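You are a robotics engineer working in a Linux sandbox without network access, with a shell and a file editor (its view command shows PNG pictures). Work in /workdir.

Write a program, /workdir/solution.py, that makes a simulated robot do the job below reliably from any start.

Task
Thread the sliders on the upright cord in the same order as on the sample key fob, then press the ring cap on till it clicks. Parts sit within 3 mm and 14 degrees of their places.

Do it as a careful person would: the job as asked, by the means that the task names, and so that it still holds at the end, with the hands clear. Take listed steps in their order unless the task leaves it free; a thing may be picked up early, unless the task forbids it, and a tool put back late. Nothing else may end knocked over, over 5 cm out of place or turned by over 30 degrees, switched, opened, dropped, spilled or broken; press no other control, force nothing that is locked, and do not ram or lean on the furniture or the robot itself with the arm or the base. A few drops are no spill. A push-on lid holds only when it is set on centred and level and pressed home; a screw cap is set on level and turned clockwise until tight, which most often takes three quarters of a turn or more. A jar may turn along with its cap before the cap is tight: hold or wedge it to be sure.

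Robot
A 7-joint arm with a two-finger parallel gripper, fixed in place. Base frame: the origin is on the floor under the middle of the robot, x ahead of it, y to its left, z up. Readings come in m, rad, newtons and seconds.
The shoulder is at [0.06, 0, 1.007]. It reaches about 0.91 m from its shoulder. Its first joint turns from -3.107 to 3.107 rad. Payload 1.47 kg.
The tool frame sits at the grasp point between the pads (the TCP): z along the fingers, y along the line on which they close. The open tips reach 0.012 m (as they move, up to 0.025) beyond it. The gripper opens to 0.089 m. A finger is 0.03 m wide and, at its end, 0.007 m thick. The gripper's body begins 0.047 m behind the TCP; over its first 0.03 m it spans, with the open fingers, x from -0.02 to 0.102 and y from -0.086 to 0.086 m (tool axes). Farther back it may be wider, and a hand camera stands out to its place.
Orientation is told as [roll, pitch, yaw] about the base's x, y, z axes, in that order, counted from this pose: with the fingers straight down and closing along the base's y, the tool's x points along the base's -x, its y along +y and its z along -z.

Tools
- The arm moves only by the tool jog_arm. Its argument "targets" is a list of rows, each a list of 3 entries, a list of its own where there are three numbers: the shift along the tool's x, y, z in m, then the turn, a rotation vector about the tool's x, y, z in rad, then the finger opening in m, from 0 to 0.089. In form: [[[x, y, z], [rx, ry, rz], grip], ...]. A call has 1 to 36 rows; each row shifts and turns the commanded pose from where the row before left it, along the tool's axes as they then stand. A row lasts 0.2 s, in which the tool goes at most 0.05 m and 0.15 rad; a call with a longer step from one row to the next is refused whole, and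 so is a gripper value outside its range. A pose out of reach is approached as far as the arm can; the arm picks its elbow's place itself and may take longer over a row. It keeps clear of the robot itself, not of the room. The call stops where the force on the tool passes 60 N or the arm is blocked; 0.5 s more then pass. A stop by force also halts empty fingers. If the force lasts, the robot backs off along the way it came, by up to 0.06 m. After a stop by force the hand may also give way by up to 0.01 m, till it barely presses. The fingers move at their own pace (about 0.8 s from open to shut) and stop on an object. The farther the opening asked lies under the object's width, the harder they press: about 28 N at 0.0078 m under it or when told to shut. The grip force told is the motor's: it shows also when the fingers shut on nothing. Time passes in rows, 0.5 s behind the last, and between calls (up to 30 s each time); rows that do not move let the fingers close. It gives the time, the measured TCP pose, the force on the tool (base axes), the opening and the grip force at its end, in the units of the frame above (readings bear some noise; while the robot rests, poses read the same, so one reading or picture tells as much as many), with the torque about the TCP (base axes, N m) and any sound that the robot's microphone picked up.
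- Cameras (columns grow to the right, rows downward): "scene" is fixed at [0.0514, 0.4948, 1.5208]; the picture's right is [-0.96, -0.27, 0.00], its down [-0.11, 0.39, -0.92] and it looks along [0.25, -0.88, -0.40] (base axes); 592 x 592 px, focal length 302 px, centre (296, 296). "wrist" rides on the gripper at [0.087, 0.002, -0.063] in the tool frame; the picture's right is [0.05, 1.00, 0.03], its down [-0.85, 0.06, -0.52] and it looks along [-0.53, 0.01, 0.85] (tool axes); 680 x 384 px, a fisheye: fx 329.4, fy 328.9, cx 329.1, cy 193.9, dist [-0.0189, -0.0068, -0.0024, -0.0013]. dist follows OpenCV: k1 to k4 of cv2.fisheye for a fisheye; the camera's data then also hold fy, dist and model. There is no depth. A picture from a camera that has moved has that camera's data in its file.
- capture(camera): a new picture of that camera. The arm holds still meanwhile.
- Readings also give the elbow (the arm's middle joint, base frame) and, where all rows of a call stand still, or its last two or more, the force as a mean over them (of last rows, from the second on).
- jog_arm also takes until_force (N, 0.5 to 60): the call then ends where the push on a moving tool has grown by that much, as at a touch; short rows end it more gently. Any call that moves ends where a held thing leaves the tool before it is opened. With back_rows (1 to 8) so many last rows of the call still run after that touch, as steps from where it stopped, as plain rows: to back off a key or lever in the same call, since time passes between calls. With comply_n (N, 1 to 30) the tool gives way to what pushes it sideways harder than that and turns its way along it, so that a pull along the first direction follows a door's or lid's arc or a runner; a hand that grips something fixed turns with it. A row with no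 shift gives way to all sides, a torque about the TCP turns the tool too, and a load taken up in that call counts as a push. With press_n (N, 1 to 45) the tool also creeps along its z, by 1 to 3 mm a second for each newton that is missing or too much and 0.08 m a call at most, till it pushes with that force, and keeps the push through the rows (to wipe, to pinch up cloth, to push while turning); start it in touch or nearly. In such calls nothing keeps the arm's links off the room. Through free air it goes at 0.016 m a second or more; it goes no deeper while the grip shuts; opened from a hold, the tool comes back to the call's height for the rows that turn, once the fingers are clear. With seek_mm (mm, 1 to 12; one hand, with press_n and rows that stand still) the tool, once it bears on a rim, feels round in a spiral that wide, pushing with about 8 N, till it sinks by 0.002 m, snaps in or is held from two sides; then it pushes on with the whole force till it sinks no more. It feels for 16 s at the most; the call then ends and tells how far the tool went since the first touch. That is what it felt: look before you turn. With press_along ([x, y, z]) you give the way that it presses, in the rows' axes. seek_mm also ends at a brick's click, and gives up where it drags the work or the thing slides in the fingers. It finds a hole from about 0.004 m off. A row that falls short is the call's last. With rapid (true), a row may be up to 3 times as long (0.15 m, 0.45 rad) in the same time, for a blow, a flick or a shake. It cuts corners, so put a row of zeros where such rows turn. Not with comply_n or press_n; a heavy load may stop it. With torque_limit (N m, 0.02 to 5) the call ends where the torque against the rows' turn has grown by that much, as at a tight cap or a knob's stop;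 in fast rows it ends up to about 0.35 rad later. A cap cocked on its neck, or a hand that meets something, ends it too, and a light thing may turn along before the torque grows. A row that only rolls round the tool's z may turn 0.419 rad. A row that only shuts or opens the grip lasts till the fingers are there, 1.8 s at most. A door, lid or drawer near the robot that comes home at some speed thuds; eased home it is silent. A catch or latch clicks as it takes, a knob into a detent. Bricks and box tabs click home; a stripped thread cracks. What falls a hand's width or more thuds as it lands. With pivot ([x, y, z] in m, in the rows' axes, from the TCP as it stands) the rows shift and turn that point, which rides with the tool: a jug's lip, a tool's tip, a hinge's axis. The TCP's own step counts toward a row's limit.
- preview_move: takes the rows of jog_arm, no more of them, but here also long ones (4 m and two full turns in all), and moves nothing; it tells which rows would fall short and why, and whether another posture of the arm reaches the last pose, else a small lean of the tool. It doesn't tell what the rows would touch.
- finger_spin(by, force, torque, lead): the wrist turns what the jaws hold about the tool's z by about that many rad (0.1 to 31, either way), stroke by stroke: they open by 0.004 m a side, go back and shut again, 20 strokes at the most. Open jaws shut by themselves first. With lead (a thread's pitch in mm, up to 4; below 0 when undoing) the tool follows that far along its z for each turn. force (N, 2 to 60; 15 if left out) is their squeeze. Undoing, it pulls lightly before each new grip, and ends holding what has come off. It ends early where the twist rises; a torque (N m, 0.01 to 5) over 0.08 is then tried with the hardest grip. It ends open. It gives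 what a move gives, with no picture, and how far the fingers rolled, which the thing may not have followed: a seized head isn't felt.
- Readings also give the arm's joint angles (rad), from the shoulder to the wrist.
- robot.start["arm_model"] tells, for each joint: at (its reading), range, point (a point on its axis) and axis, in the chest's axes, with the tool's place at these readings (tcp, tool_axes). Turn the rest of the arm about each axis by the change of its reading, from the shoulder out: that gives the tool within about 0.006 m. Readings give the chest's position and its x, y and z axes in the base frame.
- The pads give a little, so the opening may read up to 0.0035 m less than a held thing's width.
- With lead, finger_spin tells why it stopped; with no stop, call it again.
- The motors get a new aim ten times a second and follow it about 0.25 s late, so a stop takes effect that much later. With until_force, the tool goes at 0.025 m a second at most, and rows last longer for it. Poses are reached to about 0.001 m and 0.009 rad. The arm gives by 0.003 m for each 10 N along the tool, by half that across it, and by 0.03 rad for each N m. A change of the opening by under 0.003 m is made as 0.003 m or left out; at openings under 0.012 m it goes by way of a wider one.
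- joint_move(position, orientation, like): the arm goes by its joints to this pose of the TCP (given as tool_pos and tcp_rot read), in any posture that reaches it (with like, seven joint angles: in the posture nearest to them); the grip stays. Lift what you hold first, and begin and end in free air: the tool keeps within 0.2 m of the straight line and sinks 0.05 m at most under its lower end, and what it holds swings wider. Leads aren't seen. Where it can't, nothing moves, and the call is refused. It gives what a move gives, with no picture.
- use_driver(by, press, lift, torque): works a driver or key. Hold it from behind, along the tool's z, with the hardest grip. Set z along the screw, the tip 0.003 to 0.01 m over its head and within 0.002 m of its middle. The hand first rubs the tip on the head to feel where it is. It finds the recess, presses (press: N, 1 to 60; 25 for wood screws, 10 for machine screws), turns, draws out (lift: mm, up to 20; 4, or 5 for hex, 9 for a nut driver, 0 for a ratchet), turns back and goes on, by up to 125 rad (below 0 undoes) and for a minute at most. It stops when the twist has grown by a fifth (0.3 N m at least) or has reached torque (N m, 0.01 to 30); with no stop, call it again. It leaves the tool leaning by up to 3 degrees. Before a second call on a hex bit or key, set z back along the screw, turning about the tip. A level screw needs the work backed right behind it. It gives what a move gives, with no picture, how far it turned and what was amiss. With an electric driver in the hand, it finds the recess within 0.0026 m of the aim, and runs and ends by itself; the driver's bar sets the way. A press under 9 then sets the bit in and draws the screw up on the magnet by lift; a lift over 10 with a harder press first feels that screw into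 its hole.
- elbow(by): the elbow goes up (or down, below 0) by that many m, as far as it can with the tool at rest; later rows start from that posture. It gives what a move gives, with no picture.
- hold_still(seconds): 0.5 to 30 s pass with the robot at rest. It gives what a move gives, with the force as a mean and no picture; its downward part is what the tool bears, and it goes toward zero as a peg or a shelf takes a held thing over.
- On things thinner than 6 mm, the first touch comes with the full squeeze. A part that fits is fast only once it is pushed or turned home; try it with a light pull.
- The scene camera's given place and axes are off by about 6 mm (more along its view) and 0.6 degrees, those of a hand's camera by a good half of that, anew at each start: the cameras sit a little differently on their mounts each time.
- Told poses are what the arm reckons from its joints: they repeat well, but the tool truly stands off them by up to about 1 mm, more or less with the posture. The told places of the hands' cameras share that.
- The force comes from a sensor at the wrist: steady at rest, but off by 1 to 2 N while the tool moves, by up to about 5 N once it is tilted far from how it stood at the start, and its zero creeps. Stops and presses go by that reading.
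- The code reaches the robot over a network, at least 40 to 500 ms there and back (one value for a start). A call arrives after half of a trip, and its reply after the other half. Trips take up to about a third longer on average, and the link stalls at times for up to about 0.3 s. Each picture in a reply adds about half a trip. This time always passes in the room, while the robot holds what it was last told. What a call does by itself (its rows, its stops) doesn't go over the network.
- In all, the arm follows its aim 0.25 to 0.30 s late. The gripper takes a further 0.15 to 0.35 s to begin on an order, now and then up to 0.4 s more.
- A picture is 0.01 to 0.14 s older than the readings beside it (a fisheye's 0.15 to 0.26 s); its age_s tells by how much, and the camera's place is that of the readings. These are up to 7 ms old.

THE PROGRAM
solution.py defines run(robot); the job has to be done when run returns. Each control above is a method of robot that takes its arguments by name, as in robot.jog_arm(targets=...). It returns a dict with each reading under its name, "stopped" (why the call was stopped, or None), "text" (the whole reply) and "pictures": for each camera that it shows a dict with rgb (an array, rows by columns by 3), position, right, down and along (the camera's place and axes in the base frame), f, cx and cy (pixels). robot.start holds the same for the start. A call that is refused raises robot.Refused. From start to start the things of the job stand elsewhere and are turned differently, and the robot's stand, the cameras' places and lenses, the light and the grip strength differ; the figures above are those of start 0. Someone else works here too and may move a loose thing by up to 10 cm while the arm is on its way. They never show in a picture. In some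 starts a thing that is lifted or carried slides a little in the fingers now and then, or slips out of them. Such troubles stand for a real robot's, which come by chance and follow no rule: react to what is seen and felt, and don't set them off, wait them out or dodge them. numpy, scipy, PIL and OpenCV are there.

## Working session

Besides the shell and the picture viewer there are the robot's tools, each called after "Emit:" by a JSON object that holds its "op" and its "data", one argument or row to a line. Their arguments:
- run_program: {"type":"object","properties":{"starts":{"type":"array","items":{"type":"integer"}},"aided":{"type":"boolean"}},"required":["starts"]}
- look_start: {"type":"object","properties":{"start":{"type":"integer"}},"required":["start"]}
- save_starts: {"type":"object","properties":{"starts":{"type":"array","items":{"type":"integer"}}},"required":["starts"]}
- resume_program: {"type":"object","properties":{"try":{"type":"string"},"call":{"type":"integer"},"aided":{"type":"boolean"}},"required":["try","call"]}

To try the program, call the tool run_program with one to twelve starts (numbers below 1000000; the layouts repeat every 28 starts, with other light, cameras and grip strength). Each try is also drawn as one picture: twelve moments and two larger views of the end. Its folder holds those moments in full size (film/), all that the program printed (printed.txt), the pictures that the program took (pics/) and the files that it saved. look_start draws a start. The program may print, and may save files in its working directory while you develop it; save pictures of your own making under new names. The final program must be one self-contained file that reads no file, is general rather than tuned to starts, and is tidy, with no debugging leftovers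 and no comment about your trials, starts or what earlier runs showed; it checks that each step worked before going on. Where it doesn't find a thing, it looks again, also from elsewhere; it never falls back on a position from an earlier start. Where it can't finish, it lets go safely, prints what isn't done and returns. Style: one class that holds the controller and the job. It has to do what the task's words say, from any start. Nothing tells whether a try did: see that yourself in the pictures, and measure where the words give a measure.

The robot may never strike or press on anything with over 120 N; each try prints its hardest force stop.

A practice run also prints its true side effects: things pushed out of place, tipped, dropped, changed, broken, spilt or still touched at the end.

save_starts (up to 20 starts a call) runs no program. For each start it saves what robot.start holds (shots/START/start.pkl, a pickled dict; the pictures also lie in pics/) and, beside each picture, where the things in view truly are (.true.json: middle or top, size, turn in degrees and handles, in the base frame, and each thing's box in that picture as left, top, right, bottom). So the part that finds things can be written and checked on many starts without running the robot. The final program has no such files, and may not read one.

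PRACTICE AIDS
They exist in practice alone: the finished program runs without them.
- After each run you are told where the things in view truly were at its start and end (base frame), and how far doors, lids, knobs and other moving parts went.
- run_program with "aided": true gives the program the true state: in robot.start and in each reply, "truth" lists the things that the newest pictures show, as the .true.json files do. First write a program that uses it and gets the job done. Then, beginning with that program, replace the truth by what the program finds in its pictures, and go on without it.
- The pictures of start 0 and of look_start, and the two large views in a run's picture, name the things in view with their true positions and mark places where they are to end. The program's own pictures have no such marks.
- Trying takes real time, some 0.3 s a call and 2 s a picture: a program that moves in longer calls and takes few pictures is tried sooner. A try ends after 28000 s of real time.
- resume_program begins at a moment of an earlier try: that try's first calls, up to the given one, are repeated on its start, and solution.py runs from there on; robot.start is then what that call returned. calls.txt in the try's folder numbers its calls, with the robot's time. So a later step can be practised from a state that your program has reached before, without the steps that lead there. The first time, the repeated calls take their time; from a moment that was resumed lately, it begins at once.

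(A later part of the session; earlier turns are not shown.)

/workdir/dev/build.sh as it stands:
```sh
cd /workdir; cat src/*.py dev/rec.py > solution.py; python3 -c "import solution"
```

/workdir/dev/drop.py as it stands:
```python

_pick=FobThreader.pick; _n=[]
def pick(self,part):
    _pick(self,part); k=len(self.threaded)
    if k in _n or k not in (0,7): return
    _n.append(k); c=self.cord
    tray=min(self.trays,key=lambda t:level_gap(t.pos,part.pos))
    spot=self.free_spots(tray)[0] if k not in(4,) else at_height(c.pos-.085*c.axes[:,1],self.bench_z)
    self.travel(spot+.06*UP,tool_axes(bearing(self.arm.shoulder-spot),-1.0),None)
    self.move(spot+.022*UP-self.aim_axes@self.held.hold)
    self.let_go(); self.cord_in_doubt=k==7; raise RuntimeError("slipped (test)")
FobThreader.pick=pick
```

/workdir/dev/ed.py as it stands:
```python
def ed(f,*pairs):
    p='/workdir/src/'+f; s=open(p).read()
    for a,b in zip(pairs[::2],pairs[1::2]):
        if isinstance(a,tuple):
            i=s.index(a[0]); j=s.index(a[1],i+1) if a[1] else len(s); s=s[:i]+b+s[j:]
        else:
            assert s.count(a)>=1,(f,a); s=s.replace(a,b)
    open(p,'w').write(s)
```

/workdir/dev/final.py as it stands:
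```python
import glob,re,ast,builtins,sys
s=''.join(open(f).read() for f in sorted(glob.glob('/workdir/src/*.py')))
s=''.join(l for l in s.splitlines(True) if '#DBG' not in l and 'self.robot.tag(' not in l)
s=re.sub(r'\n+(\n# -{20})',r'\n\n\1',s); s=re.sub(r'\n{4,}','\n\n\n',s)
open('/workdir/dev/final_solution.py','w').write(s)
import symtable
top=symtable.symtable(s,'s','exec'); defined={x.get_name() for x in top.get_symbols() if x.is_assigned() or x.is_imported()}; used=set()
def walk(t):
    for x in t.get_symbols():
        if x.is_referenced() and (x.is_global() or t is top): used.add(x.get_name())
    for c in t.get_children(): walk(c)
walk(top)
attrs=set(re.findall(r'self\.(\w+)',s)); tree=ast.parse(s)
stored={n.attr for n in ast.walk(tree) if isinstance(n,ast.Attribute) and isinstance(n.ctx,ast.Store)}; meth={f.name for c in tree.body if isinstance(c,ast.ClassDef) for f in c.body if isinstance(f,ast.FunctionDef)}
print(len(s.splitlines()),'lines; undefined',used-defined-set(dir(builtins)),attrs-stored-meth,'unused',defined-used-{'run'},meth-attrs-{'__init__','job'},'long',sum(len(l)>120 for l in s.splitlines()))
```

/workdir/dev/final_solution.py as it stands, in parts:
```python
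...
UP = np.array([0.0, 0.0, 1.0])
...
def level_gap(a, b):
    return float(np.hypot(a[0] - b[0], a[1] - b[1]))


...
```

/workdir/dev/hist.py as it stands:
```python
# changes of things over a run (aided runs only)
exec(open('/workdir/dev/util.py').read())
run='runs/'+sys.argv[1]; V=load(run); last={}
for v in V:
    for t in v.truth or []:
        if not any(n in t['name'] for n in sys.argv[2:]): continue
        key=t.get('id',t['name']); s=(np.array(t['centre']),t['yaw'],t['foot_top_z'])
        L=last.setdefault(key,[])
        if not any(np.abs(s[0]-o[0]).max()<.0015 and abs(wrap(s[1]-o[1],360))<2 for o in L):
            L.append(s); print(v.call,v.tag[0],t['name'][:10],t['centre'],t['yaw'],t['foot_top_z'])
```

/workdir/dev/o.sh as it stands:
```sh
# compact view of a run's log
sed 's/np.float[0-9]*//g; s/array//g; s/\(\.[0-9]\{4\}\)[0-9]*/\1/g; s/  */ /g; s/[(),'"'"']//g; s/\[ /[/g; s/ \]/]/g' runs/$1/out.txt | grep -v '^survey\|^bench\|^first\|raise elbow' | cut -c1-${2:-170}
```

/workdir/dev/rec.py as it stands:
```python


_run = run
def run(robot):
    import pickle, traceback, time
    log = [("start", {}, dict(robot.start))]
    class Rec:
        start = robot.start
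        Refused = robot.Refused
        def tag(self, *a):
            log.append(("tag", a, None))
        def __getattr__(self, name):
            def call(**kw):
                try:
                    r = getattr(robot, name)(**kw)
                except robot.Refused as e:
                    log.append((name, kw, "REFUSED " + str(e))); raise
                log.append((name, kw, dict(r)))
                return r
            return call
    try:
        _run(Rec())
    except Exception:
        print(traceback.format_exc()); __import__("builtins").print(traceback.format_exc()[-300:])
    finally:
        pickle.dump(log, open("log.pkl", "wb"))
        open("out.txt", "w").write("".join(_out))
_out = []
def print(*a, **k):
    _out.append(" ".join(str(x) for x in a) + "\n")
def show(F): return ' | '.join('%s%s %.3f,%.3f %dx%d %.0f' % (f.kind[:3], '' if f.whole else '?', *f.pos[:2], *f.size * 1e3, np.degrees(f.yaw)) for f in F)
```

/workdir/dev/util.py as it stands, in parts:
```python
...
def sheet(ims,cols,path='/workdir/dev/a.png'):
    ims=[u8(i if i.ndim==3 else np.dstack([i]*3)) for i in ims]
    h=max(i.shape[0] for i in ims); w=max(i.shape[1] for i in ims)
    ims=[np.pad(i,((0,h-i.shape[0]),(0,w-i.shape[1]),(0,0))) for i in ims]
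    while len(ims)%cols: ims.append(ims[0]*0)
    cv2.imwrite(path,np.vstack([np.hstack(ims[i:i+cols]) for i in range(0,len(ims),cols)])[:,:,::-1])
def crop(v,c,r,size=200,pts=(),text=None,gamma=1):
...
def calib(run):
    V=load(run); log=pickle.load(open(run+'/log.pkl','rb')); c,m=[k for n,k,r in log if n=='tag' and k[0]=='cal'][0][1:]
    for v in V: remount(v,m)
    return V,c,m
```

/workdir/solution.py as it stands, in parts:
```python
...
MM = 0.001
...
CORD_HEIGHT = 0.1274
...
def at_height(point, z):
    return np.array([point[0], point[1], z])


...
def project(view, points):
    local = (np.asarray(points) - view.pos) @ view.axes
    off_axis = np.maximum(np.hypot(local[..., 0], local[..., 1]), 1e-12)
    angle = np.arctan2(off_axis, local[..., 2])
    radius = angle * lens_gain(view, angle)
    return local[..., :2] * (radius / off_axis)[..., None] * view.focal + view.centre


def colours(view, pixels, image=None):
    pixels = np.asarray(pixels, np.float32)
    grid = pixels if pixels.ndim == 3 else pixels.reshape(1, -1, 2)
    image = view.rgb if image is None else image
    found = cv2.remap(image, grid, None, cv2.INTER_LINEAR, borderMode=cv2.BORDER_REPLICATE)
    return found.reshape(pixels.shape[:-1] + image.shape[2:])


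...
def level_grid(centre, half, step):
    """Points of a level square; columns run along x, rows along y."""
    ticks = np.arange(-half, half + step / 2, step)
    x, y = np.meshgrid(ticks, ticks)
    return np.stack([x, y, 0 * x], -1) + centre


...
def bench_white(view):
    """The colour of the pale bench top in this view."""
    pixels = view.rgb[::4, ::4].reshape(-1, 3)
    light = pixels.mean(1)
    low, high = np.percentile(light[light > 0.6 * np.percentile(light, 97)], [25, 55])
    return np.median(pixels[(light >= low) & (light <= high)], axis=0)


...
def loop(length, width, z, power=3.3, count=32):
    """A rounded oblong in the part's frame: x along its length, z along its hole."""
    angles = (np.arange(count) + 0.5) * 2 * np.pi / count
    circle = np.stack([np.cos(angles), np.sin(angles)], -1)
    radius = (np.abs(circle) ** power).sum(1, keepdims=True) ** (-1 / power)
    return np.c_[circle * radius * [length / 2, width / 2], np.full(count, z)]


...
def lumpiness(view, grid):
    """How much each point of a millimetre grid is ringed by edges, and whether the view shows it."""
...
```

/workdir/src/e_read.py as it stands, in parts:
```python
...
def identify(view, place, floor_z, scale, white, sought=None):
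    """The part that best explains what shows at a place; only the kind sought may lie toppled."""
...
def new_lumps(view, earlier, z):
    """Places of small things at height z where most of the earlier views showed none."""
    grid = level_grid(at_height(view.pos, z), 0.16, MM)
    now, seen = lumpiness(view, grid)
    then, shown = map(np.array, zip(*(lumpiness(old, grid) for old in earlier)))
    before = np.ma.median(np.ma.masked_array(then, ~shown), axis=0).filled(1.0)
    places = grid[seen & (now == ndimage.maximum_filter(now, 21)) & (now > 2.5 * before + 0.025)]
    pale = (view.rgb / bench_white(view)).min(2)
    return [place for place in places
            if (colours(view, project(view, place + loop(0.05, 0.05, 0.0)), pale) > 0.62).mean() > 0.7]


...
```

```bash
cd /workdir && cmp solution.py dev/final_034.py && echo "solution.py = version of run 034" && rm -f dev/a.png && OMP_NUM_THREADS=1 python3 - <<'EOF'
exec(open('dev/util.py').read())
ims=[]
for run in sorted(glob.glob('runs/019*')):
    V,c,m=calib(run); bz=c.pos[2]-CORD_HEIGHT*c.scale; z=bz+.011
    first=[i for i,v in enumerate(V) if v.tag[0]=='scan'][0]; early=V[3:first]
    for v in V:
        if v.tag[0]=='stray':
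            t=v.tag[1]
            if t['foot_top_z'][0]-bz>.003: continue
            p=at_height(t['centre'],z); g=level_grid(p,.04,MM); L=[l[40,40] for l,s in (lumpiness(o,g) for o in early) if s[40,40]]
            pale=(colours(v,project(v,p+loop(.05,.05,0.)),(v.rgb/bench_white(v)).min(2))>.62).mean()
            print(t['name'][:6],'now %.3f min %.3f p30 %.3f med %.3f pale %.2f'%(lumpiness(v,g)[0][30:50,30:50].max(),min(L),np.percentile(L,30),np.median(L),pale))
            ims.append(crop(v,project(v,p),70,150,text=t['name'][:6]))
sheet(ims,7)
EOF
```

```text
solution.py = version of run 034
white  now 0.198 min 0.004 p30 0.005 med 0.006 pale 1.00
copper now 0.289 min 0.010 p30 0.012 med 0.015 pale 0.78
red ce now 0.316 min 0.134 p30 0.199 med 0.206 pale 0.84
copper now 0.283 min 0.015 p30 0.018 med 0.020 pale 0.38
silver now 0.204 min 0.027 p30 0.030 med 0.039 pale 0.59
ring c now 0.321 min 0.020 p30 0.021 med 0.022 pale 0.78
blue c now 0.257 min 0.004 p30 0.006 med 0.007 pale 1.00
```

View /workdir/dev/a.png

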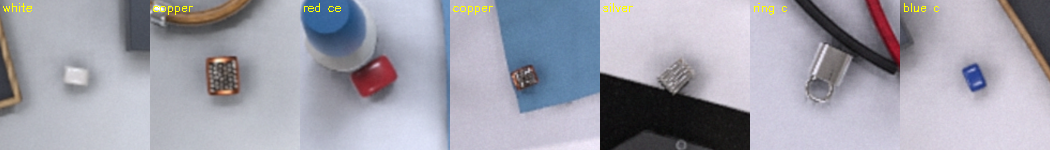

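```bash
cd /workdir && cat > dev/blind.py <<'EOF'

_find_parts = find_parts
def find_parts(*a):
    return [Record(kind=None, pos=p.pos + [0.001, -0.001, 0]) if p.kind in ("copper", "cap") else p for p in _find_parts(*a)]
EOF
sh dev/build.sh && cat dev/blind.py >> solution.py && sed 's/k not in (0,7)/k not in (3,4)/' dev/drop.py >> solution.py && python3 -c "import solution" && echo built
```

```text
built
```

Emit:
{"op": "run_program", "data": {
  "starts": [176,115],
  "aided": true
}}

```text
start 176: the program ran to its end; ended at 827 s after 527 calls; force stops 0; side effects: none; picture: runs/036_start176/film.png
truly, at the start (base frame, m): silver grooved slider middle [0.678, -0.185, 0.8], turned 95.0 degrees; teal ceramic slider middle [0.741, -0.164, 0.801], turned 124.0 degrees; white ceramic slider middle [0.697, 0.193, 0.801], turned -21.0 degrees; copper crystal slider middle [0.653, 0.177, 0.803], turned 87.0 degrees; red ceramic slider middle [0.713, 0.102, 0.801], turned -140.0 degrees; teal ceramic slider middle [0.671, 0.141, 0.801], turned 123.0 degrees; silver grooved slider middle [0.699, -0.161, 0.8], turned -62.0 degrees; ring cap middle [0.738, -0.223, 0.807], turned 13.0 degrees; bead tray middle [0.696, 0.127, 0.797], turned -76.0 degrees; blue ceramic slider middle [0.68, 0.076, 0.801], turned -76.0 degrees
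truly, at the end (base frame, m): teal ceramic slider middle [0.741, -0.164, 0.801], turned 124.0 degrees; white ceramic slider middle [0.758, -0.057, 0.841], turned 91.0 degrees; copper crystal slider middle [0.758, -0.057, 0.854], turned -88.0 degrees; red ceramic slider middle [0.67, -0.094, 0.798], turned 98.0 degrees; teal ceramic slider middle [0.758, -0.057, 0.83], turned -87.0 degrees; silver grooved slider middle [0.699, -0.161, 0.8], turned -62.0 degrees; ring cap middle [0.738, -0.223, 0.807], turned 13.0 degrees; findings tray middle [0.708, -0.196, 0.797], turned -101.0 degrees; sample key fob middle [0.761, -0.404, 0.854], turned -53.0 degrees; upright leather cord middle [0.758, -0.057, 0.852], turned -87.0 degrees; leather bangle middle [0.982, -0.228, 0.798], turned -17.0 degrees; gift box lid middle [0.892, -0.456, 0.816], turned -106.0 degrees; polishing cloth middle [0.939, -0.075, 0.792], its own corners [[0.864, -0.024, 0.792], [0.889, -0.144, 0.793], [1.01, -0.126, 0.792], [0.986, -0.005, 0.792]], 100% lying open; gift box middle [0.892, -0.456, 0.805], turned -106.0 degrees; leather bangle middle [1.009, -0.367, 0.798], turned 54.0 degrees; turntable switch middle [1.069, -0.256, 0.82], slid to 0.0 (shut 0.0, open 0.024)
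truly, parts that move: turntable switch slides from 0 (shut) to 24 (open) mm: 0 at the start, 0 to 0 on the way, 0 at the end; turntable plate turns from 0 (shut) to 360 (open) degrees: 0 at the start, 0 to 0 on the way, 0 at the end

start 115: the program ran to its end; ended at 987 s after 577 calls; force stops 0; side effects: none; picture: runs/036_start115/film.png
truly, at the start (base frame, m): silver grooved slider middle [0.565, -0.431, 0.818], turned -77.0 degrees; teal ceramic slider middle [0.671, -0.133, 0.819], turned -128.0 degrees; white ceramic slider middle [0.641, -0.377, 0.819], turned -58.0 degrees; copper crystal slider middle [0.639, -0.458, 0.821], turned -79.0 degrees; red ceramic slider middle [0.693, -0.037, 0.819], turned 94.0 degrees; teal ceramic slider middle [0.608, -0.05, 0.819], turned 84.0 degrees; silver grooved slider middle [0.587, -0.395, 0.818], turned 64.0 degrees; ring cap middle [0.621, 0.001, 0.825], turned 135.0 degrees; blue ceramic slider middle [0.61, -0.114, 0.819], turned -101.0 degrees; upright leather cord middle [0.672, -0.271, 0.871], turned -94.0 degrees; bead tray middle [0.645, -0.069, 0.814], turned -101.0 degrees
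truly, at the end (base frame, m): silver grooved slider middle [0.672, -0.271, 0.907], turned -96.0 degrees; teal ceramic slider middle [0.672, -0.27, 0.897], turned -95.0 degrees; white ceramic slider middle [0.671, -0.271, 0.86], turned -98.0 degrees; copper crystal slider middle [0.672, -0.27, 0.873], turned 85.0 degrees; red ceramic slider middle [0.671, -0.271, 0.886], turned 82.0 degrees; teal ceramic slider middle [0.672, -0.27, 0.848], turned 83.0 degrees; silver grooved slider middle [0.671, -0.271, 0.838], turned 82.0 degrees; ring cap middle [0.672, -0.271, 0.926], turned -95.0 degrees; upright leather cord middle [0.672, -0.271, 0.871], turned -97.0 degrees; glue cap middle [0.845, -0.226, 0.872], turned -42.0 degrees; bronze ribbed magnetic clasp half middle [0.798, -0.18, 0.814], turned -140.0 degrees; bronze plain magnetic clasp half middle [0.806, -0.173, 0.814], turned -143.0 degrees; bead tray middle [0.645, -0.069, 0.814], turned -101.0 degrees; glue bottle middle [0.845, -0.226, 0.846], turned -42.0 degrees; findings tray middle [0.612, -0.415, 0.815], turned -103.0 degrees; polishing cloth middle [0.848, -0.317, 0.81], its own corners [[0.782, -0.254, 0.81], [0.787, -0.377, 0.811], [0.91, -0.378, 0.81], [0.905, -0.254, 0.81]], 100% lying open
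truly, parts that move: turntable switch slides from 0 (shut) to 25 (open) mm: 0 at the start, 0 to 0 on the way, 0 at the end; turntable plate turns from 0 (shut) to 360 (open) degrees: 0 at the start, 0 to 0 on the way, 0 at the end
```

```bash
cd /workdir && cp dev/final_034.py solution.py; for r in $(ls runs | tail -2); do echo == $r; sh dev/o.sh $r 90 | sed -n '/ADD copper/,$p' | grep 'ADD\|strays\|close\|Trying\|set down\|Done\|Not done\|Error' | head -34; done
```

```text
== 036_start115
ADD copper 324.3
 strays [cap 0.37]
 close 0.16 cap True 0.46 teal 0.0 [-0.4 0.4 0.] -2
 strays [copper 0.37]
 close 0.16 copper True 0.46 cap 0.02 [0.5 0.3 0.] 7
 close 0.16 copper True 0.48 copper 0.01 [-0.3 -0.4 0.] 2
Trying again: slipped test.
ADD copper 388.2
 strays [cap 0.4]
 close 0.16 cap True 0.47 white 0.06 [-0.5 0.5 0.] -5
 strays [copper 0.26]
 close 0.16 copper False 0.29 copper 0.17 [-11.6 9.9 0.] 3
 close 0.16 copper False 0.28 copper 0.18 [0.1 -0. 0.] -1
 set down True 0.7 [-0.237 0.309 -0.124 2.278 1.869 0.937 -2.539]
 strays [cap 0.4 copper 0.36]
 close 0.16 copper True 0.46 cap 0.01 [0.2 -0. 0.] 2
 close 0.16 copper True 0.45 cap 0.0 [-0.2 -0.2 0.] 1
ADD red 531.9
 close 0.16 red True 0.5 copper 0.17 [0.3 -0.2 0.] 5
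Trying again: slipped test.
ADD red 566.0
 strays [cap 0.4]
 close 0.16 cap True 0.47 white 0.05 [0.2 0.6 0.] 6
 strays []
 strays []
 strays [silver 0.3]
 strays [red 0.51]
 close 0.16 red False 0.48 red 0.38 [0.8 -0.4 0.] 2
 close 0.16 red False 0.48 red 0.34 [-0.2 -0.3 0.] -1
 set down False 0.0 [-0.37 0.209 0.272 2.286 -0.222 0.204 0.173]
 strays [red 0.4 cap 0.4]
 close 0.16 red False 0.39 red 0.31 [0.4 -0.1 0.] 5
 close 0.16 red False 0.39 red 0.32 [0. 0.4 0.] -1
 set down True 0.35 [-0.136 0.218 -0.099 2.388 2.423 0.712 -2.742]
== 036_start176
ADD copper 314.3
 strays [copper 0.26]
 close 0.16 copper True 0.4 white 0.02 [0.4 -0.4 0.] 15
 close 0.16 copper True 0.45 silver 0.03 [-0.5 0.6 0.] -1
Trying again: slipped test.
ADD copper 369.4
 strays [copper 0.22]
 close 0.16 copper True 0.39 teal 0.0 [0. 0.5 0.] 11
 close 0.16 copper True 0.37 cap 0.0 [-0. -0. 0.] -3
ADD red 435.2
 close 0.16 red True 0.5 cap 0.01 [0.9 -0.4 0.] -2
Trying again: slipped test.
ADD red 470.7
 strays []
 strays [cap 0.43]
 close 0.16 cap True 0.4 teal 0.0 [0.3 0.5 0.] 3
 strays [silver 0.29]
 strays [silver 0.27]
 strays [cap 0.07 silver 0.29]
 strays []
 strays []
 strays [silver 0.32]
Trying again: no red part was found.
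ADD red 523.6
 strays []
 strays [cap 0.44]
 close 0.16 cap True 0.34 teal 0.0 [0.1 0.4 0.] -13
 strays [silver 0.27]
 strays [silver 0.3]
 strays [cap 0.07 silver 0.27]
 strays []
 strays []
 strays [silver 0.28]
Trying again: no red part was found.
```

```bash
cd /workdir && rm -f dev/a.png && OMP_NUM_THREADS=1 python3 - <<'EOF'
exec(open('dev/util.py').read())
V,c,m=calib('runs/036_start176'); bz=c.pos[2]-CORD_HEIGHT*c.scale; z=bz+.011
first=[i for i,v in enumerate(V) if v.tag[0]=='scan'][0]; early=V[3:first]
p=np.array([.67,-.094,z]); g=level_grid(p,.04,MM); L=[l[40,40] for l,s in (lumpiness(o,g) for o in early) if s[40,40]]
print(np.round(L,3)); ims=[]
for v in [v for v in V[-9:] if abs(v.pos[2]-bz-.29)<.01 and level_gap(v.pos,p)<.1]:
    pale=(colours(v,project(v,p+loop(.05,.05,0.)),(v.rgb/bench_white(v)).min(2))>.62).mean()
    print('now %.3f pale %.2f'%(lumpiness(v,g)[0][30:50,30:50].max(),pale)); ims.append(crop(v,project(v,p),120,300,pts=[project(v,p+loop(.05,.05,0.))]))
V,c,m=calib('runs/036_start115'); v=V[-1]; ims.append(crop(v,project(v,c.pos-.05*UP),120,300,gamma=.8))
sheet(ims,3)
EOF
```

```text
[0.104 0.015 0.016 0.025 0.031 0.036 0.043 0.07  0.016 0.023 0.019 0.025
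 0.019 0.016 0.038]
now 0.273 pale 0.84
```

View /workdir/dev/a.png

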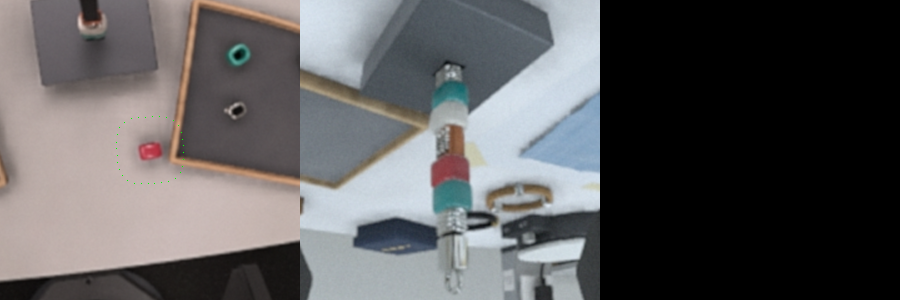

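```bash
cd /workdir && OMP_NUM_THREADS=1 python3 - <<'EOF'
exec(open('dev/util.py').read())
V,c,m=calib('runs/036_start176'); bz=c.pos[2]-CORD_HEIGHT*c.scale; z=bz+.011
first=[i for i,v in enumerate(V) if v.tag[0]=='scan'][0]; early=V[3:first]
p=np.array([.67,-.094,z])
v=[v for v in V[-9:] if abs(v.pos[2]-bz-.29)<.01 and level_gap(v.pos,p)<.1][0]
print([np.round((q-p)[:2]*1e3) for q in new_lumps(v,early,z)], [np.round(project(v,q)) for q in new_lumps(v,early,z)])
g=level_grid(p,.04,MM); now=lumpiness(v,g)[0]; i=np.unravel_index(now[20:60,20:60].argmax(),(40,40)); q=g[i[0]+20,i[1]+20]
before=np.median([l for l,s in (lumpiness(o,g) for o in early) if s[40,40]],0)
print('peak',np.round((q-p)*1e3),now[i[0]+20,i[1]+20],before[i[0]+20,i[1]+20],(colours(v,project(v,q+loop(.05,.05,0.)),(v.rgb/bench_white(v)).min(2))>.62).mean())
d=now-2.5*before; i=np.unravel_index(d[20:60,20:60].argmax(),(40,40)); q=g[i[0]+20,i[1]+20]; print('diff peak',np.round((q-p)*1e3),d[i[0]+20,i[1]+20])
EOF
```

```text
[] []
peak [ -3. -18.   0.] 0.29186714 0.1767297 0.59375
diff peak [0. 3. 0.] 0.16683197
```

```bash
cd /workdir && python3 - <<'EOF'
exec(open('dev/ed.py').read())
ed('e_read.py','''    before = np.ma.median(np.ma.masked_array(then, ~shown), axis=0).filled(1.0)
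    places = grid[seen & (now == ndimage.maximum_filter(now, 21)) & (now > 2.5 * before + 0.025)]
''','''    gain = now - 2.5 * np.ma.median(np.ma.masked_array(then, ~shown), axis=0).filled(1.0)
    places = grid[seen & (gain == ndimage.maximum_filter(gain, 21)) & (gain > 0.05)]
''')
EOF
cat >> dev/lumptest.py <<'EOF'
for run in ('runs/036_start176','runs/036_start115'):
    V,c,m=calib(run); bz=c.pos[2]-CORD_HEIGHT*c.scale; z=bz+.011
    first=[i for i,v in enumerate(V) if v.tag[0]=='scan'][0]; early=V[3:first]
    for v in [v for v in V[first+8:] if abs(v.pos[2]-bz-.29)<.006 and v.width>.08][-6:]:
        print(run[-3:],v.call,[(np.round(p[:2],2).tolist(),np.round(project(v,p)).astype(int).tolist(),{g.kind:round(float(g.score),2) for g in [identify(v,p,bz,c.scale,bench_white(v),k) for k in('red','silver','cap')] if g.score>.2}) for p in new_lumps(v,early,z)])
EOF
OMP_NUM_THREADS=1 python3 dev/lumptest.py | sed "s/('silver', \([0-9.]*\))\(, ('silver', [0-9.]*)\)*/silver \1/g" | cut -c1-260
```

```text
228 [([0.65, -0.07], [silver 0.26])]
234 [([0.59, 0.03], [silver 0.29])]
238 [([0.86, 0.04], []), ([0.7, 0.31], [silver 0.29])]
clasp cap 0.07
runs/019_start117 white@28:white 0.31 copper@16:copper 0.33 red@17:[]
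runs/019_start126 copper@28:[] silver@17:[] cap@17:cap 0.41 blue@28:blue 0.53
176 335 [([0.6, 0.03], [454, 248], {'silver': 0.27})]
176 352 []
176 356 [([0.68, -0.34], [452, 248], {'silver': 0.3})]
176 369 [([0.6, 0.03], [456, 248], {'silver': 0.34, 'cap': 0.22})]
176 378 [([0.86, 0.04], [494, 169], {}), ([0.7, 0.31], [203, 238], {'silver': 0.29})]
176 405 [([0.59, 0.03], [456, 249], {'silver': 0.27})]
115 344 []
115 348 []
115 352 [([0.58, -0.26], [357, 150], {'red': 0.51, 'cap': 0.22})]
```

```bash
cd /workdir && sh dev/build.sh && cat dev/blind.py >> solution.py && sed 's/k not in (0,7)/k not in (4,)/' dev/drop.py >> solution.py && python3 -c "import solution" && echo built
```

```text
built
```

Emit:
{"op": "run_program", "data": {
  "starts": [176],
  "aided": true
}}

```text
start 176: the program ran to its end; ended at 819 s after 495 calls; force stops 0; side effects: none; picture: runs/037_start176/film.png
truly, at the start (base frame, m): silver grooved slider middle [0.678, -0.185, 0.8], turned 95.0 degrees; teal ceramic slider middle [0.741, -0.164, 0.801], turned 124.0 degrees; white ceramic slider middle [0.697, 0.193, 0.801], turned -21.0 degrees; copper crystal slider middle [0.653, 0.177, 0.803], turned 87.0 degrees; red ceramic slider middle [0.713, 0.102, 0.801], turned -140.0 degrees; teal ceramic slider middle [0.671, 0.141, 0.801], turned 123.0 degrees; silver grooved slider middle [0.699, -0.161, 0.8], turned -62.0 degrees; ring cap middle [0.738, -0.223, 0.807], turned 13.0 degrees; bead tray middle [0.696, 0.127, 0.797], turned -76.0 degrees; blue ceramic slider middle [0.68, 0.076, 0.801], turned -76.0 degrees
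truly, at the end (base frame, m): silver grooved slider middle [0.758, -0.057, 0.82], turned 93.0 degrees; teal ceramic slider middle [0.758, -0.057, 0.878], turned 94.0 degrees; white ceramic slider middle [0.759, -0.057, 0.841], turned 88.0 degrees; copper crystal slider middle [0.758, -0.058, 0.854], turned -90.0 degrees; red ceramic slider middle [0.758, -0.057, 0.867], turned 93.0 degrees; teal ceramic slider middle [0.758, -0.057, 0.83], turned -88.0 degrees; silver grooved slider middle [0.759, -0.057, 0.888], turned 91.0 degrees; ring cap middle [0.758, -0.057, 0.906], turned 97.0 degrees; upright leather cord middle [0.758, -0.057, 0.852], turned -88.0 degrees; blue ceramic slider middle [0.681, 0.076, 0.801], turned -76.0 degrees; glue cap middle [0.858, 0.083, 0.853], turned -49.0 degrees; glue bottle middle [0.858, 0.083, 0.828], turned -49.0 degrees; bead tray middle [0.696, 0.127, 0.797], turned -76.0 degrees; findings tray middle [0.708, -0.196, 0.797], turned -101.0 degrees; polishing cloth middle [0.939, -0.075, 0.792], its own corners [[0.864, -0.024, 0.792], [0.889, -0.144, 0.793], [1.01, -0.126, 0.792], [0.986, -0.005, 0.792]], 100% lying open; bronze ribbed magnetic clasp half middle [0.888, 0.119, 0.796], turned -105.0 degrees
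truly, parts that move: turntable switch slides from 0 (shut) to 24 (open) mm: 0 at the start, 0 to 0 on the way, 0 at the end; turntable plate turns from 0 (shut) to 360 (open) degrees: 0 at the start, 0 to 0 on the way, 0 at the end
```

```bash
cd /workdir && cp dev/final_034.py solution.py; r=$(ls runs | tail -1); sh dev/o.sh $r 90 | sed -n '/ADD red/,$p' | grep 'ADD\|strays\|close\|Trying\|set down\|Done\|Not done\|Error' | head -34; python3 dev/hist.py $r 'red cer' | head -4
```

```text
ADD red 393.7
 close 0.16 red True 0.5 cap 0.01 [0.1 0. 0.] -1
Trying again: slipped test.
ADD red 427.8
 strays []
 strays [cap 0.41]
 close 0.16 cap True 0.38 teal 0.0 [0.4 0.1 0.] -18
 strays [silver 0.24]
 strays [red 0.37]
 close 0.16 red False 0.34 red 0.14 [-10.5 -1.2 0.] 2
 close 0.16 red False 0.36 red 0.15 [0.1 0.1 0.] -1
 set down True 0.35 [-0.199 0.415 0.342 2.169 2.436 0.597 -2.869]
 close 0.16 red True 0.51 cap 0.01 [0.4 -0.5 0.] 3
ADD teal 554.5
 close 0.16 teal True 0.54 cap 0.01 [0.6 -0.1 0.] 0
ADD silver 605.3
 close 0.16 silver True 0.29 white 0.06 [-0.5 0.4 0.] 11
ADD cap 660.7
 strays []
 strays [cap 0.43]
 close 0.16 cap True 0.39 cap 0.3 [0.2 0.2 0.] -14
 close 0.16 cap True 0.44 cap 0.27 [0.2 -0.2 0.] 17
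 set down False 0.0 [0.087 0.398 0.15 2.065 -0.182 0.237 0.134]
 strays [cap 0.39]
 close 0.16 cap True 0.46 cap 0.28 [0.3 -0.2 0.] 5
 close 0.16 cap True 0.46 cap 0.29 [-0.1 -0.1 0.] -3
Done: threaded silver teal white copper red teal silver; the cap clicked.
0 start red cerami [0.713, 0.102, 0.801] -140.0 [0.796, 0.807]
267 scan red cerami [0.666, -0.083, 0.8] 96.0 [0.79, 0.809]
301 scan red cerami [0.65, 0.12, 0.954] 1.0 [0.944, 0.965]
309 scan red cerami [0.66, 0.151, 0.801] 29.0 [0.796, 0.807]
```

```bash
cd /workdir && python3 dev/final.py && cp dev/final_solution.py solution.py && python3 -c "import solution" && grep -c "DBG\|\.tag(\|truth\|open(\|pickle" solution.py; cp solution.py dev/final_038.py
```

```text
1511 lines; undefined set() set() unused set() set() long 0
0
```

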